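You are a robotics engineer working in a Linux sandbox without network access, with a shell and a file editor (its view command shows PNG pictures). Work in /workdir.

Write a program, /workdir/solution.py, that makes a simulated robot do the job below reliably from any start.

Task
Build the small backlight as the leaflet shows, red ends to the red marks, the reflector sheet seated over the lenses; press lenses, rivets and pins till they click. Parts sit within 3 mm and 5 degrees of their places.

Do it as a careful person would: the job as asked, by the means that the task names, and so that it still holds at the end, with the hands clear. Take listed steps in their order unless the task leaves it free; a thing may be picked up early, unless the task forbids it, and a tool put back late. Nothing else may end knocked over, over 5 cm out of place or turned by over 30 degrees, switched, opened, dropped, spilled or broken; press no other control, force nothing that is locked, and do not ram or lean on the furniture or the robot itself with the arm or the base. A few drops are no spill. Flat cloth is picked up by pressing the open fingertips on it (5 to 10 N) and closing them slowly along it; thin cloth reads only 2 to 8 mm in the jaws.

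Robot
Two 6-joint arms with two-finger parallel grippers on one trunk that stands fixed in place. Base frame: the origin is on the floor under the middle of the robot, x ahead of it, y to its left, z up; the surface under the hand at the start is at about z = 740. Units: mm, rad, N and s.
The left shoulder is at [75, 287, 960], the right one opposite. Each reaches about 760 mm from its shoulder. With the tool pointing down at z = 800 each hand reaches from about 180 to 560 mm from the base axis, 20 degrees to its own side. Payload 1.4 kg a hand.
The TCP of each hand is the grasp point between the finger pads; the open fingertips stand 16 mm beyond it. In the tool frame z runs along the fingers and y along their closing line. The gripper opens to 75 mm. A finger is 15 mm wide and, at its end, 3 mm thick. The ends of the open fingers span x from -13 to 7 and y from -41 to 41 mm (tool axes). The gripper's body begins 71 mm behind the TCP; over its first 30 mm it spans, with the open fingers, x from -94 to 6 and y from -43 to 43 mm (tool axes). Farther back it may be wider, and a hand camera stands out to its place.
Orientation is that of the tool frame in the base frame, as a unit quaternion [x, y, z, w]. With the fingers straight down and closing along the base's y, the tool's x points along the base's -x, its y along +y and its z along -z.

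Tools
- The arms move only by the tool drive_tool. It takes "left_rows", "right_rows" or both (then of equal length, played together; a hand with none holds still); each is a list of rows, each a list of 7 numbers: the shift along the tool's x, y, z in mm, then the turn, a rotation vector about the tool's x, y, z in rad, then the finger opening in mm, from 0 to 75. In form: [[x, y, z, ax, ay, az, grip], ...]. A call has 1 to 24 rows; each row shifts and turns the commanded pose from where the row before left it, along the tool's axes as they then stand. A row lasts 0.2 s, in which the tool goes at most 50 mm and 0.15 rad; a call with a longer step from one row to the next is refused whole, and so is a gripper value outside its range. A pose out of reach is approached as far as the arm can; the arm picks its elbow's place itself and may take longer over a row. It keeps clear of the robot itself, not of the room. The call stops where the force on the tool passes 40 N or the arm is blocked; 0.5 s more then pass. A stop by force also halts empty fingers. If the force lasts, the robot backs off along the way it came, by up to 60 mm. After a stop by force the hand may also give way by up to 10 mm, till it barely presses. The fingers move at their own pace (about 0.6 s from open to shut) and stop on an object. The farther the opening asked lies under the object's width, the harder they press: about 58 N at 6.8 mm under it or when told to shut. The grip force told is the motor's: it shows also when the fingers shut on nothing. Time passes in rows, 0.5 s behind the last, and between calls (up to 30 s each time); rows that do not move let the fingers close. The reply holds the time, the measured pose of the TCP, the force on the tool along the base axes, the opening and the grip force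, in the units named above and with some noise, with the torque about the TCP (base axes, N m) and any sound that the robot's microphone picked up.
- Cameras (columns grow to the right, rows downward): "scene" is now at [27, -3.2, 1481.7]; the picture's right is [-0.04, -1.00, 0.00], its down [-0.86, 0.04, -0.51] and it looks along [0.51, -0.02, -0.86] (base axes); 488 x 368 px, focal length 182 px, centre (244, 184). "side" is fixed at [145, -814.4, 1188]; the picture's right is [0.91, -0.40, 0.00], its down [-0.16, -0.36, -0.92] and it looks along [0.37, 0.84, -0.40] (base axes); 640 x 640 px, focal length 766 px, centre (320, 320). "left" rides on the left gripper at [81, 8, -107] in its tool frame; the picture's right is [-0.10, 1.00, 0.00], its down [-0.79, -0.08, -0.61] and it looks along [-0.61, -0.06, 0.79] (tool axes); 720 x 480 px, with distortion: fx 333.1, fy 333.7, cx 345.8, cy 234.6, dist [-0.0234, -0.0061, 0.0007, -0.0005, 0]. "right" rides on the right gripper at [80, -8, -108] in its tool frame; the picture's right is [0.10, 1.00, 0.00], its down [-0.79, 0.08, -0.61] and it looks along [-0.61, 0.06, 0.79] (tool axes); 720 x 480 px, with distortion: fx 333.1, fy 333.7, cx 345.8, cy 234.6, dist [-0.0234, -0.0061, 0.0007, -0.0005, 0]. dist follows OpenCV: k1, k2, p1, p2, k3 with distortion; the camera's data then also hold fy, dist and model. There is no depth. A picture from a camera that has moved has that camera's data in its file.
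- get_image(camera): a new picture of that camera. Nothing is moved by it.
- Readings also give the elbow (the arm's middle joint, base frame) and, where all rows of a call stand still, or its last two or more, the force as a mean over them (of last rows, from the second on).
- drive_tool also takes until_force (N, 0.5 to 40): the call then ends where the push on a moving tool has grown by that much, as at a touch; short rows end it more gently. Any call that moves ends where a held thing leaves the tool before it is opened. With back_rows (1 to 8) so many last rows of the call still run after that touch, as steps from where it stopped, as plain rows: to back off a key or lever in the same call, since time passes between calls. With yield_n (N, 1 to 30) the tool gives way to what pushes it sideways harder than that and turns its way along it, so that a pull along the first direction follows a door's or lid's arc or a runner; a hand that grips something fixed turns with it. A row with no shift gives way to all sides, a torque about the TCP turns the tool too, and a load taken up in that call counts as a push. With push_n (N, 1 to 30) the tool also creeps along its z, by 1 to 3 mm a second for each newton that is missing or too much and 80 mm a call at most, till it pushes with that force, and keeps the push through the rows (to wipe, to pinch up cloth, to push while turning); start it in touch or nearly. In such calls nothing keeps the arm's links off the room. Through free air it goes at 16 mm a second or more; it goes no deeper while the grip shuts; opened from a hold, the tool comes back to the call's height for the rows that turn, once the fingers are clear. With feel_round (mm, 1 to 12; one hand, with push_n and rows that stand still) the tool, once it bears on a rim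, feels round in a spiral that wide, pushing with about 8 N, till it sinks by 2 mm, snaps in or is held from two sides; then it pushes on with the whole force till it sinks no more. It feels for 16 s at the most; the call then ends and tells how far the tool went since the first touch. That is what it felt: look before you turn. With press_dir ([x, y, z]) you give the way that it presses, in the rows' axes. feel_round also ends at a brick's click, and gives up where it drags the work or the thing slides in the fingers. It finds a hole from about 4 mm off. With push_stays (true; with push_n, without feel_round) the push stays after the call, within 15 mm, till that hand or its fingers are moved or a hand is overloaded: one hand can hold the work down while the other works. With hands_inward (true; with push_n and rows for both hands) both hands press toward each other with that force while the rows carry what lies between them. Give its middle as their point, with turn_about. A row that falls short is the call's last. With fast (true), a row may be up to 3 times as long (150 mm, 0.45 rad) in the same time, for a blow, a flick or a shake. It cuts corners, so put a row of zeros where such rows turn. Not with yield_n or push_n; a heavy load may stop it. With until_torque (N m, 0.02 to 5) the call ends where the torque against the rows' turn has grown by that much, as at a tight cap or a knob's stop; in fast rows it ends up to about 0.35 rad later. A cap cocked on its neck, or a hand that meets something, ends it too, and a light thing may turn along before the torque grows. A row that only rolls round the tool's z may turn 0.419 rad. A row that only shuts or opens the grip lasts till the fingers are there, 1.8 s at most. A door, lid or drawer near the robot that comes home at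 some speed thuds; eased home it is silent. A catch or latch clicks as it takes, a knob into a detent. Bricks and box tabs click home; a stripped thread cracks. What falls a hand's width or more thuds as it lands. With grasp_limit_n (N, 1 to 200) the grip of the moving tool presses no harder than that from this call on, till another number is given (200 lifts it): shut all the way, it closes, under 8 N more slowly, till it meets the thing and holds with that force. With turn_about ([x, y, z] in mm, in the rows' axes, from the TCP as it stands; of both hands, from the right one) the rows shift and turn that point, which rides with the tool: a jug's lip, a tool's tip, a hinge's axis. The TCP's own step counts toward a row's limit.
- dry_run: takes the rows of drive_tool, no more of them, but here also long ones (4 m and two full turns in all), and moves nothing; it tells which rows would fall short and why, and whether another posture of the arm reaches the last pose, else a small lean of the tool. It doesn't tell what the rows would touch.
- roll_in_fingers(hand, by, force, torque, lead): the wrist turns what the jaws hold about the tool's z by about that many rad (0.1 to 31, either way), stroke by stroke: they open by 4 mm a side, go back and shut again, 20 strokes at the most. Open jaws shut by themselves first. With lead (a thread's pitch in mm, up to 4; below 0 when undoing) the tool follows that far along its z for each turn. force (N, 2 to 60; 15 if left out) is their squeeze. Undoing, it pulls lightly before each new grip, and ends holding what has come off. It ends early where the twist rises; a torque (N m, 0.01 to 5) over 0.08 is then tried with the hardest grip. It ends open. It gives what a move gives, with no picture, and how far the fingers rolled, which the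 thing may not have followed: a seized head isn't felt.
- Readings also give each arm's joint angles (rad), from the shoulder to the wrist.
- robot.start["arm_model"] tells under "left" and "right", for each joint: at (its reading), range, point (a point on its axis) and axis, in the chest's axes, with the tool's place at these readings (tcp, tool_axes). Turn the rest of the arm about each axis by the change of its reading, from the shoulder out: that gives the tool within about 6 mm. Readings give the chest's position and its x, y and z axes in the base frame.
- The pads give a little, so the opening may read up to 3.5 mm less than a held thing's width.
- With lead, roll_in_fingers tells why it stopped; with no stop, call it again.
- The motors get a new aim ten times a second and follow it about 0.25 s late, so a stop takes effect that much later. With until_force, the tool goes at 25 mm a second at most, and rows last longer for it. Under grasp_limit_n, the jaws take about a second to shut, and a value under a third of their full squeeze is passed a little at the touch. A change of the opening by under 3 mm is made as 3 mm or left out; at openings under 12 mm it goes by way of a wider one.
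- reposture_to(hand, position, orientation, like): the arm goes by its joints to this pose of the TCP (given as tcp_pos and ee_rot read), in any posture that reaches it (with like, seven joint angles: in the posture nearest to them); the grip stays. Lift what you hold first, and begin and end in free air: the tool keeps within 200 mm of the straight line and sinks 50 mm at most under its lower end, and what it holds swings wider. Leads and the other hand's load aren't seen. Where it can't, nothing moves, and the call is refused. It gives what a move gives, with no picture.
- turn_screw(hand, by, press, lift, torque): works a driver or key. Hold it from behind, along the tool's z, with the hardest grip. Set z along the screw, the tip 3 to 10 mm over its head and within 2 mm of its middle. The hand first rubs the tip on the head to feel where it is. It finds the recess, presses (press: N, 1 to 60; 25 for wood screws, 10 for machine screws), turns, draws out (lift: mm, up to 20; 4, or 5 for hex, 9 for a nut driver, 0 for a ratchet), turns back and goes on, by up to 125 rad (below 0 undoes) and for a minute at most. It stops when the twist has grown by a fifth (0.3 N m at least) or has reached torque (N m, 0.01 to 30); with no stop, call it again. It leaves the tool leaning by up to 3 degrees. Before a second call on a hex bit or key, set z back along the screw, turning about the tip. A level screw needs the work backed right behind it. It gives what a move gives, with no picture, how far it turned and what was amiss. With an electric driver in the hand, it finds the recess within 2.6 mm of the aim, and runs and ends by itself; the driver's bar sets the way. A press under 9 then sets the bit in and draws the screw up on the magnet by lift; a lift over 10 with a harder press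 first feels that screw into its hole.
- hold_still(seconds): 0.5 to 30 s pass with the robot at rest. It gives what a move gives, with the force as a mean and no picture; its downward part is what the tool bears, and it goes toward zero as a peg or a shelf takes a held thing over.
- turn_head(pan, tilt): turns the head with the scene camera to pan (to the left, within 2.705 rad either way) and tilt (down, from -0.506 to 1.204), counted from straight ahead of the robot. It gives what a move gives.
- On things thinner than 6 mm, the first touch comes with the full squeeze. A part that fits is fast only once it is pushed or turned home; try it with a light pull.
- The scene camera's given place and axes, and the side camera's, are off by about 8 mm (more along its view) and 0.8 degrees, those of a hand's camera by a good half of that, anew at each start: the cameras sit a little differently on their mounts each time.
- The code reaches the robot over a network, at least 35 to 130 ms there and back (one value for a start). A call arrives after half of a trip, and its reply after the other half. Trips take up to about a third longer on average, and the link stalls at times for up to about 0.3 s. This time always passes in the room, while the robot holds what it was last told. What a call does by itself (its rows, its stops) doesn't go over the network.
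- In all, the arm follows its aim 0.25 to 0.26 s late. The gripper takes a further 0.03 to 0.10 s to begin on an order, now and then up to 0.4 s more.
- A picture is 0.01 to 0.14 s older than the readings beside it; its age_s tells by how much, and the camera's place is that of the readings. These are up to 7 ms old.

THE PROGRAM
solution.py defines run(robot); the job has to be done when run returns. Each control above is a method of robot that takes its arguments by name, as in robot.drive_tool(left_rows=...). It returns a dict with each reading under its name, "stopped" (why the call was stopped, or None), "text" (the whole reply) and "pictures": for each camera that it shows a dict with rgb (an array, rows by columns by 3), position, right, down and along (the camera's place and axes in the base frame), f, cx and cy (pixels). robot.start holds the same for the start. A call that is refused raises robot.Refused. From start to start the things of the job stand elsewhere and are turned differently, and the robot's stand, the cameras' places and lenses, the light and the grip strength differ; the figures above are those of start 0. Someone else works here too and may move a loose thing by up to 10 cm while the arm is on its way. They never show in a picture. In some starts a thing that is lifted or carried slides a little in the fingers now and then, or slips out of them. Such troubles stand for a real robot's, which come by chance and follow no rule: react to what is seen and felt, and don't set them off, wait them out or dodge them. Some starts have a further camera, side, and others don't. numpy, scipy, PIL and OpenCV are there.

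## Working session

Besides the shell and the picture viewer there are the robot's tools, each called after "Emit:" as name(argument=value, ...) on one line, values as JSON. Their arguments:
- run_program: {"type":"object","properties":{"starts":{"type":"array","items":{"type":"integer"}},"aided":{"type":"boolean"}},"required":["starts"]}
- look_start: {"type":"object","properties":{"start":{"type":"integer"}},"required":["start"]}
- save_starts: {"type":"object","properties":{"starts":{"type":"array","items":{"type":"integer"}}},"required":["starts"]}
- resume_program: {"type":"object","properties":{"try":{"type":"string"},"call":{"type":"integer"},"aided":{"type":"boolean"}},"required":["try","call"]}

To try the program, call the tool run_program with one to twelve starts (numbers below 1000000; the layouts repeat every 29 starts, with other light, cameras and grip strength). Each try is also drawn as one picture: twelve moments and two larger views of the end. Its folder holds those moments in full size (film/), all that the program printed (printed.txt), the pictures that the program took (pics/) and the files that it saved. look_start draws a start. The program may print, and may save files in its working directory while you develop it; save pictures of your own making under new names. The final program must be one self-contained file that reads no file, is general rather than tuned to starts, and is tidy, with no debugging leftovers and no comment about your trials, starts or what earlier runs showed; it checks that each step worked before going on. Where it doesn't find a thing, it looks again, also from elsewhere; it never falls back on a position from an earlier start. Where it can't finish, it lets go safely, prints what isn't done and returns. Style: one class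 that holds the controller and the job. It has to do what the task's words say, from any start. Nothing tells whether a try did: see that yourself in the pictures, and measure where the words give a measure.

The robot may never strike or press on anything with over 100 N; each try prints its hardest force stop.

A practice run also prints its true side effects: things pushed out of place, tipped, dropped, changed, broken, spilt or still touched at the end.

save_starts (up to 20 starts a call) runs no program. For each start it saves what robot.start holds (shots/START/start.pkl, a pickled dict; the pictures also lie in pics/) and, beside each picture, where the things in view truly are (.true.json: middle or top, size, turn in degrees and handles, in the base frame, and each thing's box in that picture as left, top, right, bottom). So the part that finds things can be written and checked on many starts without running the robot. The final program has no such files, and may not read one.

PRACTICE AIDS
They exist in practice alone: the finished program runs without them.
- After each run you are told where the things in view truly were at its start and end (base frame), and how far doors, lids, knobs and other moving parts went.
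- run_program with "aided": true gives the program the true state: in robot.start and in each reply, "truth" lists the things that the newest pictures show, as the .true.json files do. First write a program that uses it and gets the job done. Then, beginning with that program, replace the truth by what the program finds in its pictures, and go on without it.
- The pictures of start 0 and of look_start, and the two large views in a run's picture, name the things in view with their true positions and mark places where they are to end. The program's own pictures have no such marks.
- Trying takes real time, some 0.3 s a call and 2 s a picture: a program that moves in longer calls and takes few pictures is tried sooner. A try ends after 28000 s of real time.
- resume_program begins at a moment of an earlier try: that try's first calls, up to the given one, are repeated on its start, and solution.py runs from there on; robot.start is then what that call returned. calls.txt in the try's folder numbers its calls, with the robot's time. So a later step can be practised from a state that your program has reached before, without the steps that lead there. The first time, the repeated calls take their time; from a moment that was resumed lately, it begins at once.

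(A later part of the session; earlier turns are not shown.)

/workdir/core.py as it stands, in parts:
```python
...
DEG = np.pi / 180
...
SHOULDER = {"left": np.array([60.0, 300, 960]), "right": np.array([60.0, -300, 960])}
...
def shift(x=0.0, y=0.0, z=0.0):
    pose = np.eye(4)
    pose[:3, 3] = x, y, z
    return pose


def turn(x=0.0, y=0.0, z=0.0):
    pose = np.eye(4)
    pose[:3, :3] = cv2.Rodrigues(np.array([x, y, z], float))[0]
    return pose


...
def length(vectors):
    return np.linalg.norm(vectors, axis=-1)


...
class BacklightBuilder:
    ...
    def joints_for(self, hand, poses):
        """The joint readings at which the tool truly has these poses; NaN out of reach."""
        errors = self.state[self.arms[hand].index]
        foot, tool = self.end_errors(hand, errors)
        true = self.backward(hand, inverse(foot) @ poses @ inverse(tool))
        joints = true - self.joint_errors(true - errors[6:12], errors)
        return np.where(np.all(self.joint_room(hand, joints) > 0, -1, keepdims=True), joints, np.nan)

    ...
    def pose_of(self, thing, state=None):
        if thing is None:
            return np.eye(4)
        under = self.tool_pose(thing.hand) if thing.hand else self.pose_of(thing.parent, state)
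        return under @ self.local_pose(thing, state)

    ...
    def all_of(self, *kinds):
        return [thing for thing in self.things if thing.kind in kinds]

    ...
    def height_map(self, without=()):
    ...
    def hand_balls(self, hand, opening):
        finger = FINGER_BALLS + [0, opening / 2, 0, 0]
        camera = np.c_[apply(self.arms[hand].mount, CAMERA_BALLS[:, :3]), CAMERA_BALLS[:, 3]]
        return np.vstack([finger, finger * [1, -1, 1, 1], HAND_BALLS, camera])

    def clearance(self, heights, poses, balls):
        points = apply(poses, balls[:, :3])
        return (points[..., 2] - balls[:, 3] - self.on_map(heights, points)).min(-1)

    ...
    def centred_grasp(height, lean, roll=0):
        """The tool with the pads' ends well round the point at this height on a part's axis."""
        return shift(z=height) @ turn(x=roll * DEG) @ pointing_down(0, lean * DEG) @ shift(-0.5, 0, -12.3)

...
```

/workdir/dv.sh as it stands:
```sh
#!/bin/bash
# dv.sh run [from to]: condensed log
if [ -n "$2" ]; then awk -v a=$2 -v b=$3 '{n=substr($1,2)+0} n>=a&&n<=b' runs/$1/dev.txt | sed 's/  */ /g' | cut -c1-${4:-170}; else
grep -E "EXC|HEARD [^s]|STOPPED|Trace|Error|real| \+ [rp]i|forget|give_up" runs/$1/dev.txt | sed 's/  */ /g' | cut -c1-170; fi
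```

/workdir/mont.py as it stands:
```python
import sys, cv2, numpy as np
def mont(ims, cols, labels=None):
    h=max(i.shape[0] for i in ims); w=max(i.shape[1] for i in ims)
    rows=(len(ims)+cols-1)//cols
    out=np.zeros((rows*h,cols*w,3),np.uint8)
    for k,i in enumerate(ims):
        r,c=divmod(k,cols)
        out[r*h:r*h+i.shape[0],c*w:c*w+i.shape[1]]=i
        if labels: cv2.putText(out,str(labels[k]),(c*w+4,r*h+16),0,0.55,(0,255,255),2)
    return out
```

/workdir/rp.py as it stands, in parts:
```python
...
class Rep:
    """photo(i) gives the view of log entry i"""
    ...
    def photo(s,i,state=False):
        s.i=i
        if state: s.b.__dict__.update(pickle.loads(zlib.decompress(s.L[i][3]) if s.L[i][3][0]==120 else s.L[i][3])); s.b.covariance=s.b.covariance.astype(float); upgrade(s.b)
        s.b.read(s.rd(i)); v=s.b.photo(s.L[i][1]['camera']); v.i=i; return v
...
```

Emit:
run_program(starts=[234,236,245,253,257,242,255,249], aided=true)

```text
start 234: the program ran to its end; ended at 1195 s after 759 calls; force stops 0; side effects: none; picture: runs/036_start234/film.png
truly, at the start (base frame, mm): small backlight pan middle [488.0, 88.0, 759.0], turned 77.0 degrees; short backlight strip middle [466.0, -178.0, 765.0], turned -1.0 degrees; short backlight strip middle [466.0, -228.0, 765.0], turned -1.0 degrees; small reflector sheet middle [436.0, 425.0, 753.0], turned 180.0 degrees; clip-on lens middle [320.0, -283.0, 765.0], turned -91.0 degrees; clip-on lens middle [362.0, -284.0, 765.0], turned -91.0 degrees; clip-on lens middle [404.0, -284.0, 765.0], turned -91.0 degrees; clip-on lens middle [446.0, -285.0, 765.0], turned -91.0 degrees; clip-on lens middle [320.0, -333.0, 765.0], turned -91.0 degrees; clip-on lens middle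 [362.0, -334.0, 765.0], turned -91.0 degrees; clip-on lens middle [404.0, -334.0, 765.0], turned -91.0 degrees; clip-on lens middle [446.0, -335.0, 765.0], turned -91.0 degrees; push rivet middle [721.0, -308.0, 749.0], turned -89.0 degrees; push rivet middle [674.0, -403.0, 749.0], turned 33.0 degrees; push rivet middle [762.0, -208.0, 749.0], turned 161.0 degrees; push rivet middle [625.0, -414.0, 747.0], turned 17.0 degrees
truly, at the end (base frame, mm): small backlight pan middle [487.0, 87.0, 759.0], turned 78.0 degrees; short backlight strip middle [521.0, 82.0, 751.0], turned 78.0 degrees; short backlight strip middle [454.0, 96.0, 751.0], turned 77.0 degrees; small reflector sheet middle [486.0, 90.0, 764.0], turned 78.0 degrees; clip-on lens middle [543.0, 183.0, 755.0], turned -32.0 degrees; clip-on lens middle [462.0, 130.0, 755.0], turned -23.0 degrees; clip-on lens middle [528.0, 116.0, 755.0], turned -12.0 degrees; clip-on lens middle [499.0, -19.0, 755.0], turned -62.0 degrees; clip-on lens middle [477.0, 197.0, 755.0], turned 58.0 degrees; clip-on lens middle [447.0, 62.0, 755.0], turned -43.0 degrees; clip-on lens middle [432.0, -4.0, 755.0], turned -39.0 degrees; clip-on lens middle [513.0, 48.0, 755.0], turned -41.0 degrees; push rivet middle [560.0, 145.0, 753.0], turned -45.0 degrees; push rivet middle [530.0, 8.0, 753.0], turned 61.0 degrees; push rivet middle [445.0, 170.0, 753.0], turned -175.0 degrees; push rivet middle [415.0, 33.0, 753.0], turned -84.0 degrees
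The backlight is built.

start 236: the program ran to its end; ended at 954 s after 537 calls; force stops 0; side effects: none; picture: runs/036_start236/film.png
truly, at the start (base frame, mm): small backlight pan middle [500.0, 187.0, 759.0], turned -90.0 degrees; short backlight strip middle [514.0, -78.0, 765.0], turned 1.0 degrees; short backlight strip middle [515.0, -128.0, 765.0], turned 1.0 degrees; small reflector sheet middle [508.0, 552.0, 753.0], turned -4.0 degrees; clip-on lens middle [370.0, -187.0, 765.0], turned -89.0 degrees; clip-on lens middle [412.0, -187.0, 765.0], turned -89.0 degrees; clip-on lens middle [454.0, -186.0, 765.0], turned -89.0 degrees; clip-on lens middle [496.0, -185.0, 765.0], turned -89.0 degrees; clip-on lens middle [371.0, -237.0, 765.0], turned -89.0 degrees; clip-on lens middle [413.0, -237.0, 765.0], turned -89.0 degrees; clip-on lens middle [455.0, -236.0, 765.0], turned -89.0 degrees; clip-on lens middle [497.0, -235.0, 765.0], turned -89.0 degrees; push rivet middle [352.0, -8.0, 749.0], turned 53.0 degrees; push rivet middle [464.0, -296.0, 749.0], turned -23.0 degrees; push rivet middle [767.0, -123.0, 749.0], turned -1.0 degrees; push rivet middle [432.0, -30.0, 749.0], turned -83.0 degrees
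truly, at the end (base frame, mm): small backlight pan middle [500.0, 187.0, 759.0], turned -90.0 degrees; short backlight strip middle [534.0, 185.0, 751.0], turned -90.0 degrees; short backlight strip middle [466.0, 185.0, 751.0], turned -90.0 degrees; small reflector sheet middle [498.0, 186.0, 765.0], turned -90.0 degrees; clip-on lens middle [534.0, 82.0, 755.0], turned -61.0 degrees; clip-on lens middle [534.0, 150.0, 755.0], turned -50.0 degrees; clip-on lens middle [534.0, 288.0, 755.0], turned -40.0 degrees; clip-on lens middle [465.0, 82.0, 755.0], turned -61.0 degrees; clip-on lens middle [534.0, 220.0, 755.0], turned -40.0 degrees; clip-on lens middle [466.0, 220.0, 755.0], turned -30.0 degrees; clip-on lens middle [466.0, 288.0, 755.0], turned -30.0 degrees; clip-on lens middle [466.0, 150.0, 755.0], turned -61.0 degrees; push rivet middle [558.0, 115.0, 753.0], turned 84.0 degrees; push rivet middle [440.0, 116.0, 753.0], turned 32.0 degrees; push rivet middle [767.0, -142.0, 747.0], turned 58.0 degrees; push rivet middle [559.0, 255.0, 753.0], turned -54.0 degrees
Setback: the rivet did not come into the jaws
Setback: no hand can bring a rivet to its place
Setback: no hand can bring a rivet to its place
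Setback: no hand can bring a rivet to its place
Setback: no hand can bring a rivet to its place
Stopped because no hand can bring a rivet to its place. Not fitted: 1 x rivet, 4 x pin

start 245: the program ran to its end; ended at 1070 s after 594 calls; force stops 0; side effects: none; picture: runs/036_start245/film.png
truly, at the start (base frame, mm): small backlight pan middle [442.0, 201.0, 759.0], turned 90.0 degrees; short backlight strip middle [505.0, -123.0, 765.0], turned 0.0 degrees; short backlight strip middle [505.0, -173.0, 765.0], turned 0.0 degrees; small reflector sheet middle [495.0, 532.0, 753.0], turned -1.0 degrees; clip-on lens middle [360.0, -230.0, 765.0], turned -90.0 degrees; clip-on lens middle [402.0, -230.0, 765.0], turned -90.0 degrees; clip-on lens middle [444.0, -230.0, 765.0], turned -90.0 degrees; clip-on lens middle [486.0, -230.0, 765.0], turned -90.0 degrees; clip-on lens middle [360.0, -280.0, 765.0], turned -90.0 degrees; clip-on lens middle [402.0, -280.0, 765.0], turned -90.0 degrees; clip-on lens middle [444.0, -280.0, 765.0], turned -90.0 degrees; clip-on lens middle [486.0, -280.0, 765.0], turned -90.0 degrees; push rivet middle [437.0, -30.0, 749.0], turned -35.0 degrees; push rivet middle [604.0, 81.0, 749.0], turned 172.0 degrees; push rivet middle [646.0, -63.0, 749.0], turned -88.0 degrees; push rivet middle [394.0, -33.0, 749.0], turned -103.0 degrees
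truly, at the end (base frame, mm): small backlight pan middle [441.0, 200.0, 759.0], turned 90.0 degrees; short backlight strip middle [475.0, 202.0, 751.0], turned 90.0 degrees; short backlight strip middle [407.0, 202.0, 751.0], turned 90.0 degrees; small reflector sheet middle [440.0, 202.0, 764.0], turned -90.0 degrees; clip-on lens middle [475.0, 167.0, 755.0], turned -39.0 degrees; clip-on lens middle [476.0, 237.0, 755.0], turned -30.0 degrees; clip-on lens middle [407.0, 167.0, 755.0], turned -60.0 degrees; clip-on lens middle [475.0, 99.0, 755.0], turned -41.0 degrees; clip-on lens middle [476.0, 305.0, 755.0], turned 1.0 degrees; clip-on lens middle [408.0, 305.0, 755.0], turned 40.0 degrees; clip-on lens middle [408.0, 237.0, 755.0], turned -80.0 degrees; clip-on lens middle [407.0, 99.0, 755.0], turned -50.0 degrees; push rivet middle [500.0, 272.0, 753.0], turned 6.0 degrees; push rivet middle [382.0, 132.0, 753.0], turned 133.0 degrees; push rivet middle [382.0, 272.0, 753.0], turned -37.0 degrees; push rivet middle [500.0, 132.0, 753.0], turned -85.0 degrees
Setback: the pin did not come into the jaws
Setback: no hand can bring a pin to its place
Setback: no hand can bring a pin to its place
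Setback: no hand can bring a pin to its place
Setback: no hand can bring a pin to its place
Stopped because no hand can bring a pin to its place. Not fitted: 2 x pin

start 253: the program ran to its end; ended at 1042 s after 656 calls; force stops 0; side effects: none; picture: runs/036_start253/film.png
truly, at the start (base frame, mm): small backlight pan middle [530.0, 281.0, 759.0], turned -90.0 degrees; short backlight strip middle [505.0, 27.0, 765.0], turned 0.0 degrees; short backlight strip middle [505.0, -23.0, 765.0], turned 0.0 degrees; small reflector sheet middle [480.0, 682.0, 753.0], turned -106.0 degrees; clip-on lens middle [360.0, -80.0, 765.0], turned -90.0 degrees; clip-on lens middle [402.0, -80.0, 765.0], turned -90.0 degrees; clip-on lens middle [444.0, -80.0, 765.0], turned -90.0 degrees; clip-on lens middle [486.0, -80.0, 765.0], turned -90.0 degrees; clip-on lens middle [360.0, -130.0, 765.0], turned -90.0 degrees; clip-on lens middle [402.0, -130.0, 765.0], turned -90.0 degrees; clip-on lens middle [444.0, -130.0, 765.0], turned -90.0 degrees; clip-on lens middle [486.0, -130.0, 765.0], turned -90.0 degrees; push rivet middle [754.0, -107.0, 749.0], turned 164.0 degrees; push rivet middle [328.0, -54.0, 749.0], turned 179.0 degrees; push rivet middle [377.0, 117.0, 749.0], turned 156.0 degrees; push rivet middle [468.0, -185.0, 749.0], turned -153.0 degrees
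truly, at the end (base frame, mm): small backlight pan middle [528.0, 282.0, 759.0], turned -91.0 degrees; short backlight strip middle [562.0, 280.0, 751.0], turned -91.0 degrees; short backlight strip middle [494.0, 280.0, 751.0], turned -91.0 degrees; small reflector sheet middle [527.0, 280.0, 764.0], turned -91.0 degrees; clip-on lens middle [561.0, 177.0, 755.0], turned -61.0 degrees; clip-on lens middle [563.0, 383.0, 755.0], turned -31.0 degrees; clip-on lens middle [562.0, 315.0, 755.0], turned -41.0 degrees; clip-on lens middle [495.0, 383.0, 755.0], turned -52.0 degrees; clip-on lens middle [562.0, 245.0, 755.0], turned -31.0 degrees; clip-on lens middle [493.0, 177.0, 755.0], turned -61.0 degrees; clip-on lens middle [494.0, 245.0, 755.0], turned -40.0 degrees; clip-on lens middle [494.0, 315.0, 755.0], turned -40.0 degrees; push rivet middle [470.0, 351.0, 753.0], turned -165.0 degrees; push rivet middle [468.0, 211.0, 753.0], turned 95.0 degrees; push rivet middle [586.0, 210.0, 753.0], turned 179.0 degrees; push rivet middle [587.0, 350.0, 753.0], turned -102.0 degrees
Setback: the rivet did not come into the jaws
The backlight is built.

start 257: the program ran to its end; ended at 1180 s after 633 calls; force stops 0; side effects: none; picture: runs/036_start257/film.png
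truly, at the start (base frame, mm): small backlight pan middle [463.0, 146.0, 759.0], turned -96.0 degrees; short backlight strip middle [455.0, -123.0, 765.0], turned 0.0 degrees; short backlight strip middle [455.0, -173.0, 765.0], turned 0.0 degrees; small reflector sheet middle [455.0, 531.0, 753.0], turned -31.0 degrees; clip-on lens middle [310.0, -230.0, 765.0], turned -90.0 degrees; clip-on lens middle [352.0, -230.0, 765.0], turned -90.0 degrees; clip-on lens middle [394.0, -230.0, 765.0], turned -90.0 degrees; clip-on lens middle [436.0, -230.0, 765.0], turned -90.0 degrees; clip-on lens middle [310.0, -280.0, 765.0], turned -90.0 degrees; clip-on lens middle [352.0, -280.0, 765.0], turned -90.0 degrees; clip-on lens middle [394.0, -280.0, 765.0], turned -90.0 degrees; clip-on lens middle [436.0, -280.0, 765.0], turned -90.0 degrees; push rivet middle [772.0, -183.0, 749.0], turned -41.0 degrees; push rivet middle [677.0, -257.0, 749.0], turned 91.0 degrees; push rivet middle [620.0, -337.0, 749.0], turned 51.0 degrees; push rivet middle [432.0, -78.0, 749.0], turned 48.0 degrees
truly, at the end (base frame, mm): small backlight pan middle [463.0, 146.0, 759.0], turned -96.0 degrees; short backlight strip middle [497.0, 140.0, 751.0], turned -96.0 degrees; short backlight strip middle [429.0, 148.0, 751.0], turned -96.0 degrees; small reflector sheet middle [464.0, 145.0, 764.0], turned -96.0 degrees; clip-on lens middle [494.0, 105.0, 755.0], turned -45.0 degrees; clip-on lens middle [500.0, 175.0, 755.0], turned -45.0 degrees; clip-on lens middle [507.0, 243.0, 755.0], turned -45.0 degrees; clip-on lens middle [487.0, 38.0, 755.0], turned -55.0 degrees; clip-on lens middle [433.0, 183.0, 755.0], turned -34.0 degrees; clip-on lens middle [439.0, 250.0, 755.0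], turned -36.0 degrees; clip-on lens middle [426.0, 113.0, 755.0], turned -56.0 degrees; clip-on lens middle [419.0, 45.0, 755.0], turned -47.0 degrees; push rivet middle [783.0, -188.0, 747.0], turned -116.0 degrees; push rivet middle [528.0, 208.0, 753.0], turned 137.0 degrees; push rivet middle [397.0, 80.0, 753.0], turned -148.0 degrees; push rivet middle [515.0, 69.0, 753.0], turned 62.0 degrees
Setback: the rivet did not come into the jaws
Setback: the rivet did not come into the jaws
Setback: no hand can bring a rivet to its place
Setback: no hand can bring a rivet to its place
Setback: no hand can bring a rivet to its place
Setback: no hand can bring a rivet to its place
Stopped because no hand can bring a rivet to its place. Not fitted: 1 x rivet, 4 x pin

start 242: the program ran to its end; ended at 1273 s after 800 calls; force stops 0; side effects: none; picture: runs/036_start242/film.png
truly, at the start (base frame, mm): small backlight pan middle [506.0, 272.0, 759.0], turned -91.0 degrees; short backlight strip middle [455.0, 27.0, 765.0], turned 0.0 degrees; short backlight strip middle [455.0, -23.0, 765.0], turned 0.0 degrees; small reflector sheet middle [565.0, 639.0, 753.0], turned -157.0 degrees; clip-on lens middle [310.0, -80.0, 765.0], turned -90.0 degrees; clip-on lens middle [352.0, -80.0, 765.0], turned -90.0 degrees; clip-on lens middle [394.0, -80.0, 765.0], turned -90.0 degrees; clip-on lens middle [436.0, -80.0, 765.0], turned -90.0 degrees; clip-on lens middle [310.0, -130.0, 765.0], turned -90.0 degrees; clip-on lens middle [352.0, -130.0, 765.0], turned -90.0 degrees; clip-on lens middle [394.0, -130.0, 765.0], turned -90.0 degrees; clip-on lens middle [436.0, -130.0, 765.0], turned -90.0 degrees; push rivet middle [282.0, 132.0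, 749.0], turned 93.0 degrees; push rivet middle [542.0, -203.0, 749.0], turned -134.0 degrees; push rivet middle [334.0, 133.0, 749.0], turned -172.0 degrees; push rivet middle [673.0, 129.0, 749.0], turned -52.0 degrees
truly, at the end (base frame, mm): small backlight pan middle [502.0, 271.0, 759.0], turned -90.0 degrees; short backlight strip middle [536.0, 271.0, 751.0], turned -90.0 degrees; short backlight strip middle [468.0, 270.0, 751.0], turned -90.0 degrees; small reflector sheet middle [502.0, 270.0, 764.0], turned 90.0 degrees; clip-on lens middle [537.0, 168.0, 755.0], turned -39.0 degrees; clip-on lens middle [535.0, 374.0, 755.0], turned -30.0 degrees; clip-on lens middle [536.0, 306.0, 755.0], turned -40.0 degrees; clip-on lens middle [468.0, 373.0, 755.0], turned -40.0 degrees; clip-on lens middle [536.0, 236.0, 755.0], turned -29.0 degrees; clip-on lens middle [468.0, 167.0, 755.0], turned -39.0 degrees; clip-on lens middle [468.0, 235.0, 755.0], turned -40.0 degrees; clip-on lens middle [468.0, 305.0, 755.0], turned -39.0 degrees; push rivet middle [561.0, 340.0, 753.0], turned 47.0 degrees; push rivet middle [444.0, 200.0, 753.0], turned -92.0 degrees; push rivet middle [443.0, 340.0, 753.0], turned 45.0 degrees; push rivet middle [562.0, 200.0, 753.0], turned -79.0 degrees
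Setback: the rivet has turned in the fingers
Setback: the rivet did not come into the jaws
The backlight is built.

start 255: the program ran to its end; ended at 1053 s after 642 calls; force stops 0; side effects: none; picture: runs/036_start255/film.png
truly, at the start (base frame, mm): small backlight pan middle [383.0, 290.0, 759.0], turned -80.0 degrees; short backlight strip middle [405.0, 27.0, 765.0], turned 0.0 degrees; short backlight strip middle [405.0, -23.0, 765.0], turned 0.0 degrees; small reflector sheet middle [419.0, 686.0, 753.0], turned -90.0 degrees; clip-on lens middle [260.0, -80.0, 765.0], turned -90.0 degrees; clip-on lens middle [302.0, -80.0, 765.0], turned -90.0 degrees; clip-on lens middle [344.0, -80.0, 765.0], turned -90.0 degrees; clip-on lens middle [386.0, -80.0, 765.0], turned -90.0 degrees; clip-on lens middle [260.0, -130.0, 765.0], turned -90.0 degrees; clip-on lens middle [302.0, -130.0, 765.0], turned -90.0 degrees; clip-on lens middle [344.0, -130.0, 765.0], turned -90.0 degrees; clip-on lens middle [386.0, -130.0, 765.0], turned -90.0 degrees; push rivet middle [610.0, -161.0, 749.0], turned 133.0 degrees; push rivet middle [220.0, -69.0, 749.0], turned -84.0 degrees; push rivet middle [665.0, -67.0, 749.0], turned 41.0 degrees; push rivet middle [606.0, 248.0, 749.0], turned -101.0 degrees
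truly, at the end (base frame, mm): small backlight pan middle [379.0, 290.0, 759.0], turned -80.0 degrees; short backlight strip middle [413.0, 294.0, 751.0], turned -80.0 degrees; short backlight strip middle [346.0, 283.0, 751.0], turned -80.0 degrees; small reflector sheet middle [378.0, 290.0, 764.0], turned -80.0 degrees; clip-on lens middle [430.0, 192.0, 755.0], turned -51.0 degrees; clip-on lens middle [419.0, 259.0, 755.0], turned -40.0 degrees; clip-on lens middle [407.0, 328.0, 755.0], turned -40.0 degrees; clip-on lens middle [352.0, 249.0, 755.0], turned -50.0 degrees; clip-on lens middle [396.0, 396.0, 755.0], turned -10.0 degrees; clip-on lens middle [363.0, 182.0, 755.0], turned -50.0 degrees; clip-on lens middle [329.0, 385.0, 755.0], turned -19.0 degrees; clip-on lens middle [340.0, 318.0, 755.0], turned -30.0 degrees; push rivet middle [333.0, 210.0, 753.0], turned -175.0 degrees; push rivet middle [449.0, 229.0, 753.0], turned -25.0 degrees; push rivet middle [310.0, 348.0, 753.0], turned 178.0 degrees; push rivet middle [426.0, 367.0, 753.0], turned -93.0 degrees
The backlight is built.

start 249: the program ran to its end; ended at 1178 s after 731 calls; force stops 0; side effects: none; picture: runs/036_start249/film.png
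truly, at the start (base frame, mm): small backlight pan middle [457.0, 170.0, 759.0], turned 12.0 degrees; short backlight strip middle [428.0, -108.0, 765.0], turned 0.0 degrees; short backlight strip middle [428.0, -158.0, 765.0], turned 0.0 degrees; small reflector sheet middle [470.0, 468.0, 753.0], turned -10.0 degrees; clip-on lens middle [284.0, -216.0, 765.0], turned -90.0 degrees; clip-on lens middle [326.0, -216.0, 765.0], turned -90.0 degrees; clip-on lens middle [368.0, -216.0, 765.0], turned -90.0 degrees; clip-on lens middle [410.0, -215.0, 765.0], turned -90.0 degrees; clip-on lens middle [284.0, -266.0, 765.0], turned -90.0 degrees; clip-on lens middle [326.0, -266.0, 765.0], turned -90.0 degrees; clip-on lens middle [368.0, -266.0, 765.0], turned -90.0 degrees; clip-on lens middle [410.0, -265.0, 765.0], turned -90.0 degrees; push rivet middle [315.0, -352.0, 749.0], turned -11.0 degrees; push rivet middle [659.0, -257.0, 749.0], turned -51.0 degrees; push rivet middle [293.0, -1.0, 749.0], turned 80.0 degrees; push rivet middle [543.0, -346.0, 749.0], turned -57.0 degrees
truly, at the end (base frame, mm): small backlight pan middle [455.0, 171.0, 759.0], turned 12.0 degrees; short backlight strip middle [464.0, 138.0, 751.0], turned 12.0 degrees; short backlight strip middle [449.0, 204.0, 751.0], turned 12.0 degrees; small reflector sheet middle [458.0, 171.0, 764.0], turned 12.0 degrees; clip-on lens middle [565.0, 160.0, 755.0], turned -36.0 degrees; clip-on lens middle [550.0, 226.0, 755.0], turned -38.0 degrees; clip-on lens middle [498.0, 146.0, 755.0], turned -47.0 degrees; clip-on lens middle [430.0, 130.0, 755.0], turned -56.0 degrees; clip-on lens middle [483.0, 212.0, 755.0], turned -26.0 degrees; clip-on lens middle [349.0, 182.0, 755.0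], turned -67.0 degrees; clip-on lens middle [363.0, 116.0, 755.0], turned -48.0 degrees; clip-on lens middle [415.0, 197.0, 755.0], turned -48.0 degrees; push rivet middle [513.0, 244.0, 753.0], turned 90.0 degrees; push rivet middle [376.0, 214.0, 753.0], turned 24.0 degrees; push rivet middle [401.0, 99.0, 753.0], turned -5.0 degrees; support pin middle [579.0, 198.0, 761.0], turned -19.0 degrees
The backlight is built.
```

```bash
cd /workdir; for r in 236 257 245; do echo == $r; grep -a -B22 -m2 "EXC.*jaws" runs/036_start$r/dev.txt | tr -s ' ' | sed 's/\[ /[/g;s/ \]/]/g' | awk '/ pick /{p=1} p{print} /EXC/{p=0}' | cut -c1-125; done
```

```text
== 236
[496 834s] pick right rivet#22[766.4 -123.8 740.]y-2t0 cost31.5 lean63 -> [359. 195. 740.]
[498 840s] look right ('rivet', True) pin#28:73/0.22/d0.1 pin#29:68/0.32/d1.8 rivet#22:77/0.44/d0.2
[499 842s] mv [767.7 -120.8 754.6] miss [1.3 0.4 3.] F [-7.15 -0.85 3.73] w 23.3
[500 842s] look right ('rivet', True) rivet#22:65/0.44/d2.2
[501 844s] mv [770.1 -121.3 751.5] miss [1.8 1. 3.8] F [1.7 0.36 0.93] w 23.3
[502 845s] mv [770.1 -121.3 751.5] miss [1.9 0.1 2.8] F [-3.72 -0.7 2.38] w 23.3
[503 846s] mv [770.1 -121.3 751.5] miss [1.7 0.5 2.3] F [-5.62 -1.3 3.03] w 23.3
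[504 847s] mv [770.1 -121.3 751.5] miss [1.8 0.1 2.6] F [6.12 1.47 0.63] w 23.3
[505 848s] mv [770.1 -121.3 751.5] miss [2.4 0.4 2.9] F [4.66 0.62 1.51] w 23.3
[506 850s] mv [770.1 -121.3 751.5] miss [1.2 0.5 2.5] F [7.18 1.66 0.26] w 23.3
[507 851s] mv [770.1 -121.3 751.5] miss [1.4 -0.3 2.6] F [-0.71 -0.47 2.25] w 23.3
[508 852s] mv [770.1 -121.3 751.5] miss [1.4 0.1 2.4] F [-2.03 -1.08 2.29] w 23.3
[509 853s] mv [770.1 -121.3 751.5] miss [1.4 0.1 2.4] F [-2.55 -0.52 2.88] w 23.3
[510 854s] mv [770.1 -121.3 751.5] miss [2.1 0.5 3.2] F [4.27 0.27 1.61] w 23.3
[511 856s] grip (0, 50) 0.0 [771.6 -120. 754.5]
[512 856s] grip (26,) 26.0 [772. -120.2 754.5]
[512 856s] EXC RuntimeError('the rivet did not come into the jaws')
== 257
[489 854s] pick left rivet#24[325. 179. 740.]y60t0 cost0.4 lean12 -> (-70.0, 59.0, 3.5)
[493 865s] look left ('rivet', False) pan#9:7/0.28/d1.0 sheet#10:8/0.29/d0.1
[493 865s] inspect rivet#24[325. 179. 740.]y60t0 ['left']
[495 867s] look left ('rivet', True) pan#9:8/0.22/d0.9 sheet#10:8/0.20/d0.2 rivet#24:38/1.01/d14.2
[497 869s] look left pan#9:7/0.26/d1.3 sheet#10:8/0.18/d0.2
[498 872s] mv [314.8 174.3 754.4] miss [0.4 0.6 -0.] F [0.14 0.04 1.23] w 26.4
[499 872s] look left ('rivet', False) pan#9:4/0.50/d0.3 sheet#10:6/0.47/d0.2
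[500 873s] mv [314.7 174.3 751.9] miss [-0.5 0.8 0.5] F [-0.3 -0.08 1.67] w 26.4
[501 874s] mv [314.7 174.3 751.9] miss [-0.6 0.8 0.1] F [-0.83 0.05 1.06] w 26.4
[502 876s] grip (0, 50) 0.0 [312.6 175. 753.3]
[503 877s] grip (26,) 25.9 [312.7 174.8 754.2]
[503 877s] EXC RuntimeError('the rivet did not come into the jaws')
[599 1059s] pick right rivet#23[772.7 -184.4 740.]y-0t0 cost33.9 lean61 -> [335. 265. 740.]
[602 1070s] look right ('rivet', True) pin#25:76/0.43/d0.5 rivet#23:75/0.64/d0.4
[603 1074s] mv [774.6 -181.6 754.3] miss [-0.2 -3.6 -0.5] F [-3.55 0.06 1.88] w 23.3
[604 1074s] look right ('rivet', False)
[605 1076s] mv [775.7 -183. 751.8] miss [0.9 -0.8 2.1] F [-3.19 -0.27 1.39] w 23.3
[606 1077s] mv [775.7 -183. 751.8] miss [0.2 -0.5 0.6] F [2.67 0.63 0.2] w 23.3
[607 1078s] grip (0, 50) 0.0 [775.5 -183.7 751.3]
[608 1079s] grip (26,) 25.9 [776.5 -184.3 753.2]
[608 1079s] EXC RuntimeError('the rivet did not come into the jaws')
== 245
[554 959s] pick right pin#28[765.9 -122.2 740.]y0t0 cost41.6 lean63 -> [329. -11. 740.]
[556 965s] look right ('pin', True) pin#28:87/0.38/d1.1
[557 969s] mv [770.4 -120.7 758.6] miss [-0.7 0.4 0.2] F [-3.37 -1.07 1.46] w 33.3
[558 969s] look right ('pin', True) pin#28:69/0.31/d2.4
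[559 971s] mv [772.4 -117.9 755.6] miss [1.2 -0.2 1.6] F [1.28 -0.05 1.24] w 33.3
[560 972s] mv [772.4 -117.9 755.6] miss [1.4 0.2 1.6] F [1.19 -0.67 1.08] w 33.3
[561 974s] mv [772.4 -117.9 755.6] miss [1.2 0.1 1.7] F [0.83 -0.37 0.33] w 33.3
[562 975s] mv [772.4 -117.9 755.6] miss [0.7 0.2 1.6] F [2.63 -0.08 0.15] w 33.3
[563 976s] mv [772.4 -117.9 755.6] miss [0.7 0.2 1.7] F [5.91 0.85 -0.13] w 33.3
[564 977s] mv [772.4 -117.9 755.6] miss [1. 0.3 1.3] F [3.92 0.32 0.75] w 33.3
[565 979s] mv [772.4 -117.9 755.6] miss [1. 0.3 1.3] F [3.96 0.58 0.62] w 33.3
[566 980s] mv [772.4 -117.9 755.6] miss [0.7 -0.4 1.3] F [-2.98 -0.93 1.7] w 33.3
[567 982s] mv [770.4 -121.3 751.6] miss [-0.6 2.1 0.5] F [0.41 0.02 1.91] w 22.3
[568 983s] grip (0, 50) 0.0 [769.7 -119.3 752.1]
[569 984s] grip (26,) 25.8 [770.8 -118.4 754.3]
[569 984s] EXC RuntimeError('the pin did not come into the jaws')
```

```bash
cd /workdir && cat src/10_kin.py; cat tmp/t_far.py
```

```text
    # ------------------------------------------------------------ kinematics

    @staticmethod
    def forward(hand, joints):
        pose = shift(*SHOULDER[hand])
        for axis, angle, link in zip(JOINT_AXES, joints, LINKS):
            pose[:3, :3] = pose[:3, :3] @ cv2.Rodrigues(axis * angle)[0]
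            pose[:3, 3] += pose[:3, :3] @ link
        pose[:3, [0, 2]] *= -1
        return pose

    @staticmethod
    def backward(hand, poses):
        """The joint angles for one or many tool poses; NaN where the arm is too short."""
        across, closing, along, tcp = np.moveaxis(poses[..., :3, :], -1, 0)
        x, y, z = np.moveaxis(tcp + LINKS[5, 2] * along + LINKS[5, 0] * across - SHOULDER[hand], -1, 0)
        swing = np.arctan2(y, x)

        def aside(axis):
            return axis[..., 1] * np.cos(swing) - axis[..., 0] * np.sin(swing)

        pitch = np.arctan2(-along[..., 0] * np.cos(swing) - along[..., 1] * np.sin(swing), -along[..., 2])
        out = np.hypot(x, y) - LINKS[0, 0] - LINKS[3, 2] * np.sin(pitch)
        up = z - LINKS[3, 2] * np.cos(pitch)
        upper, fore = length(LINKS[1:3])
        cosine = (out ** 2 + up ** 2 - upper ** 2 - fore ** 2) / (2 * upper * fore)
        bend = np.arccos(np.where(np.abs(cosine) <= 1, cosine, np.nan))
        shoulder = np.arctan2(out, up) - np.arctan2(fore * np.sin(bend), upper + fore * cosine)
        elbow = bend - STRAIGHT
        return np.stack([swing, shoulder, elbow, pitch - shoulder - elbow, np.arcsin(np.clip(-aside(along), -1, 1)),
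                         np.arctan2(aside(across), aside(closing))], -1)

    @staticmethod
    def joint_errors(joints, errors):
        upper, fore, hand = np.moveaxis(np.cumsum(joints[..., 1:4], -1), -1, 0)
        sag = np.zeros(joints.shape)
        sag[..., 1:5] = errors[12:16] * np.stack([np.sin(upper), np.cos(fore), -np.sin(hand), -np.sin(joints[..., 4])], -1)
        sag[..., 1] += errors[28] * np.cos(fore)
        return errors[6:12] + sag + errors[PLAY]

    @staticmethod
    def end_errors(hand, errors):
        foot = shift(*(SHOULDER[hand] + errors[3:6])) @ turn(*errors[:3]) @ shift(*-SHOULDER[hand])
        return foot, shift(*errors[19:22]) @ turn(*errors[16:19])

    def tool_pose(self, hand, joints=None, errors=None):
        """Where the tool truly is at these joint readings, as far as known."""
        joints = self.arms[hand].joints if joints is None else joints
        errors = self.state[self.arms[hand].index] if errors is None else errors
        foot, tool = self.end_errors(hand, errors)
        return foot @ self.forward(hand, joints + self.joint_errors(joints, errors)) @ tool

    def joints_for(self, hand, poses):
        """The joint readings at which the tool truly has these poses; NaN out of reach."""
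        errors = self.state[self.arms[hand].index]
        foot, tool = self.end_errors(hand, errors)
        true = self.backward(hand, inverse(foot) @ poses @ inverse(tool))
        joints = true - self.joint_errors(true - errors[6:12], errors)
        return np.where(np.all(self.joint_room(hand, joints) > 0, -1, keepdims=True), joints, np.nan)

    def elbow_error(self, hand, joints):
        """The turn of the elbow that an arm's shift amounts to; it grows fast as the arm gets straight."""
        x, y = self.state[self.arms[hand].index[3:5]]
        bend = np.maximum(joints[..., 2], JOINT_LOW[2]) + STRAIGHT
        return (x * np.cos(joints[..., 0]) + y * np.sin(joints[..., 0])) / (LINKS[1, 2] * np.sin(bend / 2))

    def joint_room(self, hand, joints):
        """How far each joint is from the ends of its useful range."""
        room = np.minimum(joints - JOINT_LOW, JOINT_HIGH - joints)
        sound = 1 - np.abs(self.elbow_error(hand, joints)) / MOST_ELBOW_ERROR
        room[..., 2] = np.minimum(room[..., 2], sound * (joints[..., 2] + STRAIGHT))
        return room


def run(robot):
    r=Spy(robot); trace(r,NAMES)
    try:
        b=BacklightBuilder(r); b.survey()
        far=lambda t:min(length((b.pose_of(t)[:3,3]-SHOULDER[h])[:2]) for h in HANDS)+400*(not b.is_upright(t))*(b.setbacks>0)
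        for n in range(6):
          parts=[p for p in b.all_of('rivet','pin') if not p.seat and (far(p)>640 or p.hand)]
          if not parts: break
          part=min(parts,key=lambda p:far(p)-1000*bool(p.hand))
          seat=b.free_seats(part.kind)[0]
          try:
            for _ in range(6):
                if not part.hand: b.pick(b.next_carry(part,seat))
                b.deliver(b.next_carry(part,seat))
                if part.seat: break
          except Setback as e:
            print(e); b.withdraw(); b.setbacks+=1
    except KeyboardInterrupt: print('dev stop')
    except Exception: r.say(traceback.format_exc()); print(traceback.format_exc())
    r.save()
```

```bash
cd /workdir && python3 sh.py 036_start236 498 500 -c 180,60,540,300 && cp tmp/m.png tmp/m1.png && python3 sh.py 036_start257 602 604 -c 180,60,540,300 && cp tmp/m.png tmp/m2.png && python3 sh.py 036_start245 556 558 -c 180,60,540,300 && python3 -c "
import cv2,numpy as np
cv2.imwrite('tmp/m.png',cv2.resize(np.vstack([cv2.imread('tmp/m1.png'),cv2.imread('tmp/m2.png'),cv2.imread('tmp/m.png')]),None,fx=.8,fy=.8,interpolation=cv2.INTER_AREA))"; ./dv.sh 036_start257 470 489 120 | grep -v mv;  ./dv.sh 036_start245 569 594 120 | grep " + "
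```

```text
[470 816s] let_go left [70. 59. 3.5] pan#9[463.6 143.7 740. ]y-96t0
[471 818s] grip (23,) 23.5 [517.4 67.3 755.7]
[472 820s] fit_one rivet
[472 820s] pick right rivet#24[ 619.8 -337.4 740. ]y-1t0 cost11.4 lean32 -> [325. 177. 740.]
[475 831s] look right ('rivet', True) board#11:3/0.15/d0.3 rivet#22:73/0.62/d0.2 rivet#23:61/0.52/d0.1 rivet#24:82/0.57/
[477 833s] look right ('rivet', True) board#11:3/0.09/d0.6 rivet#22:73/0.72/d0.1 rivet#23:58/0.56/d0.1 rivet#24:72/0.59/
[480 837s] grip (0, 50) 12.2 [ 623.6 -337.5 753.6]
[482 839s] look right board#11:4/0.11/d0.4 rivet#22:72/0.53/d0.2 rivet#23:60/0.49/d0.1
[482 839s] load w 12.2 [-0.2 0.05 -0.23 -0.02 -1.12 0.02] rivet#24:45/0.64/d0.4
[482 839s] deliver right rivet#24[ 619.5 -337.4 775.8]y-0t1 cost10.5 lean31 -> [325. 179. 740.]
[484 847s] look right pan#9:3/0.34/d0.8 sheet#10:15/0.30/d0.4
[484 847s] load w 12.2 [-0.27 -0.02 -0.4 -0.14 -2.56 0.07] rivet#24:49/0.48/d0.3
[487 851s] let_go right [325. 179. 740.] None
[488 852s] grip (23,) 23.5 [327.6 182.7 751.8]
[489 854s] pick left rivet#24[325. 179. 740.]y60t0 cost0.4 lean12 -> (-70.0, 59.0, 3.5)
[581 1011s] + pin#30[ 775.3 -117.3 747. ]y-75t90
```

View /workdir/tmp/m.png

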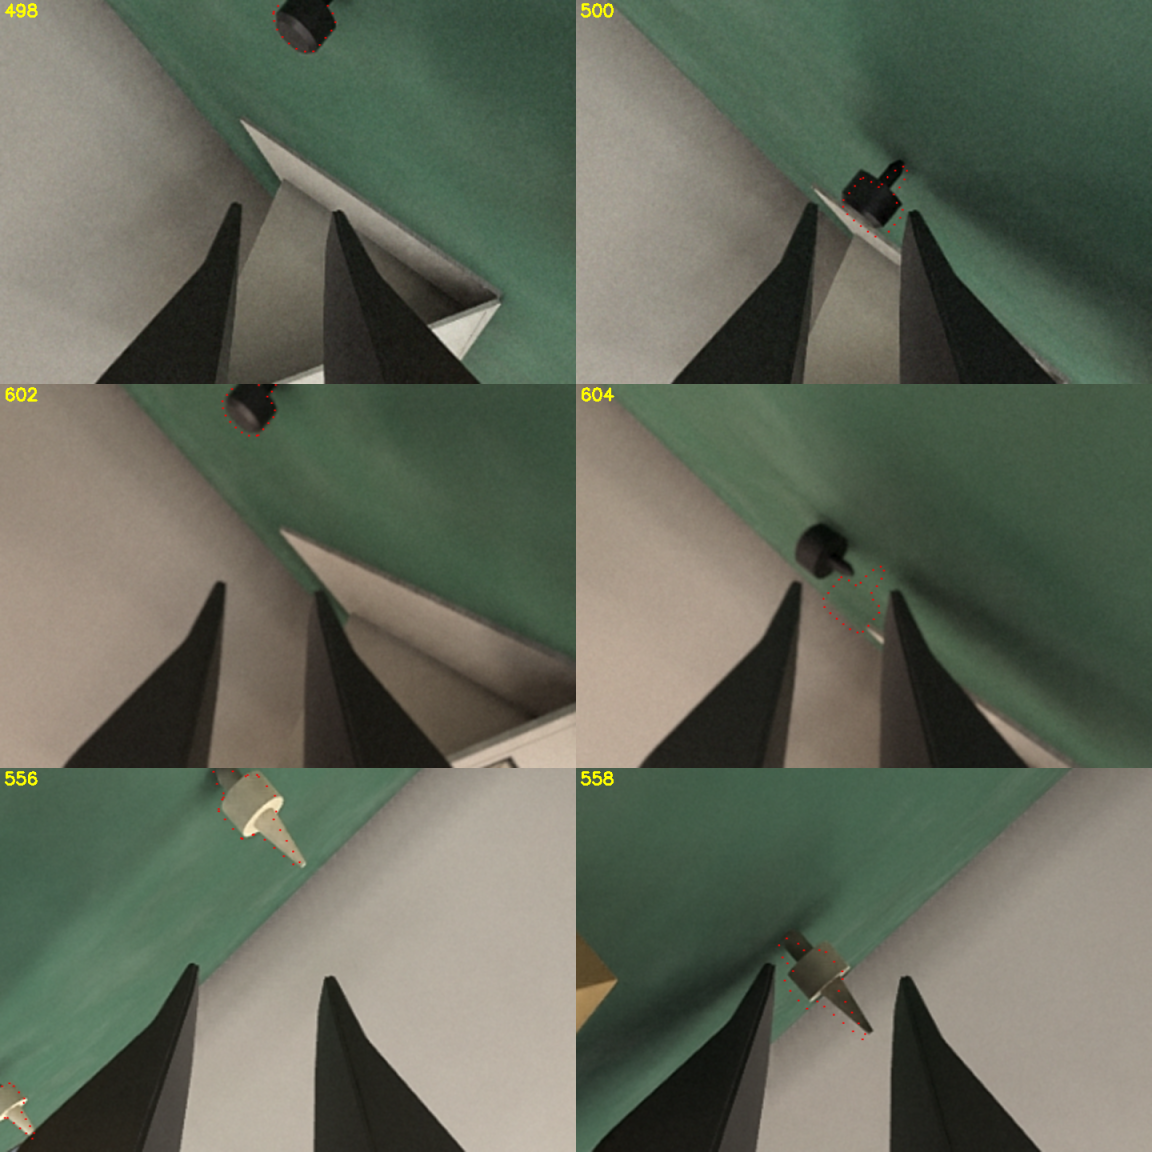

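```bash
cd /workdir/tmp && export PYTHONPATH=$PYTHONPATH:.:.. && grep -a " pick .*lean\(5[6-9]\|6.\) " ../runs/0{25,27,3}*/dev.txt | grep -a "t0 " | tr -s ' ' | cut -c9-110 | sed 's/dev.txt://'; cat > a41.py <<'EOF'
from rp import *
CASES=[('036_start236',498,(766,-124)),('036_start257',602,(772,-184)),('036_start245',556,(766,-122))]
for run,i,xy in CASES:
    R=Rep(run); b=R.b; R.photo(i,True); h='right'
    print(run,'shift',b.state[b.arms[h].index[3:6]],[(p.kind,b.pose_of(p)[:2,3].round()) for p in b.all_of('rivet','pin') if b.pose_of(p)[0,3]>700])
    p=min(b.all_of('rivet','pin'),key=lambda p:length(b.pose_of(p)[:2,3]-xy)); P=b.pose_of(p); H=b.height_map(without=[p]); balls=b.hand_balls(h,23)
    out=(P[:2,3]-SHOULDER[h][:2]); hd=np.arctan2(*out[::-1]); out/=length(out)
    for height in (13.5,24)[:1+(p.kind=='pin')]:
      o=[]
      for roll in (-90,-70,-60,-50,-40,-30,-20,0,20,30,40,50,60,70,90):
        W=[(l,a) for l in range(46,80) for a in range(-40,41,5)]
        T=np.array([shift(*P[:3,3])@turn(z=hd+a*DEG)@b.centred_grasp(height,l,roll) for l,a in W]); ok=b.clearance(H,T,balls[(balls[:,3]>=2)&(balls[:,2]<-15)])>2
        m=np.full(len(T),-99)
        for d in range(-40,40): m[ok&~np.isnan(b.joints_for(h,shift(*d*out)@T)[:,0])]=d
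        o.append(f'{roll}:{m.max()}{W[m.argmax()]}'.replace(' ',''))
      print(height,*o)
EOF
python3 a41.py
```

```text
025_start109/[692 1070s] pick right pin#23[ 741.3 -125.2 740. ]y-0t0 cost25.5 lean58 -> [379. 
025_start158/[763 1123s] pick right pin#27[ 780. -282.2 740. ]y-3t0 cost38.9 lean65 -> [ 351. 
025_start158/[791 1172s] pick right pin#29[ 767.4 -122.6 740. ]y-1t0 cost42.1 lean63 -> [353. 
025_start91/[551 811s] pick right rivet#22[ 767.5 -121. 740. ]y-1t0 cost37.0 lean62 -> [359. 1
025_start94/[497 783s] pick right rivet#22[ 763.2 -114.9 740. ]y-3t0 cost25.8 lean58 -> [381. 
027_start131/[448 730s] pick left sheet#10[467.2 534.3 740. ]y32t0 cost5.8 lean57 -> (0.0, 0.0
027_start156/[393 614s] pick left sheet#10[545.6 621.9 740. ]y19t0 cost4.4 lean57 -> (0.0, 0.0
032_start173/[593 848s] pick right pin#28[745. -7.5 740. ]y-1t0 cost40.2 lean64 -> [333. 289. 
033_start198/[448 744s] pick left sheet#10[445.8 640.7 740. ]y163t0 cost5.6 lean57 -> (0.0, 0.
034_start173/[42 691s] pick right pin#28[744.9 -7.4 740. ]y1t0 cost40.3 lean64 -> [329. 183. 7
035_start227/[628 1324s] pick left sheet#10[445.3 640.6 740. ]y163t0 cost5.6 lean57 -> (0.0, 0
036_start234/[623 982s] pick right rivet#22[ 762.9 -209.3 740. ]y1t0 cost25.2 lean56 -> [369. 
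036_start236/[496 834s] pick right rivet#22[ 766.4 -123.8 740. ]y-2t0 cost31.5 lean63 -> [359.
036_start242/[394 633s] pick left sheet#10[565.6 639. 740. ]y23t0 cost9.2 lean57 -> (0.0, 0.0,
036_start245/[554 959s] pick right pin#28[ 765.9 -122.2 740. ]y0t0 cost41.6 lean63 -> [329. -1
036_start249/[406 702s] pick left sheet#10[469.9 469.3 740. ]y170t0 cost15.7 lean57 -> [463. 5
036_start253/[513 832s] pick right rivet#22[ 754.2 -107.3 740. ]y4t0 cost26.8 lean56 -> [367. 
036_start257/[599 1059s] pick right rivet#23[ 772.7 -184.4 740. ]y-0t0 cost33.9 lean61 -> [335
036_start236 shift [ 3.31 -4.23 -1.4 ] [('rivet', array([ 766., -124.])), ('pin', array([ 786., -325.]))]
13.5 -90:-99(46,-40) -70:-99(46,-40) -60:-99(46,-40) -50:-99(46,-40) -40:15(52,40) -30:2(52,30) -20:-11(52,20) 0:-22(52,0) 20:-23(48,-35) 30:-10(46,-35) 40:-99(46,-40) 50:-99(46,-40) 60:-99(46,-40) 70:-99(46,-40) 90:-99(46,-40)
036_start257 shift [-11.34   2.44   2.62] [('rivet', array([ 773., -184.]))]
13.5 -90:-99(46,-40) -70:-99(46,-40) -60:-99(46,-40) -50:20(55,40) -40:12(57,30) -30:1(56,25) -20:-9(56,15) 0:-29(56,20) 20:-27(49,-30) 30:-15(48,-40) 40:-3(46,-40) 50:-99(46,-40) 60:-99(46,-40) 70:-99(46,-40) 90:-99(46,-40)
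036_start245 shift [-11.8   -0.22  -0.18] [('pin', array([ 779., -281.])), ('pin', array([ 766., -122.]))]
13.5 -90:-99(46,-40) -70:-99(46,-40) -60:-99(46,-40) -50:-13(49,20) -40:-3(50,40) -30:-17(51,40) -20:-28(51,20) 0:-40(51,0) 20:-22(54,-30) 30:-11(53,-30) 40:0(52,-40) 50:4(49,-35) 60:-99(46,-40) 70:-99(46,-40) 90:-99(46,-40)
24 -90:-99(46,-40) -70:-99(46,-40) -60:-4(56,15) -50:16(56,40) -40:9(61,40) -30:-5(60,40) -20:-17(55,20) 0:-27(55,0) 20:-13(58,-30) 30:-3(57,-30) 40:6(56,-40) 50:16(56,-40) 60:14(55,-30) 70:-99(46,-40) 90:-99(46,-40)
```

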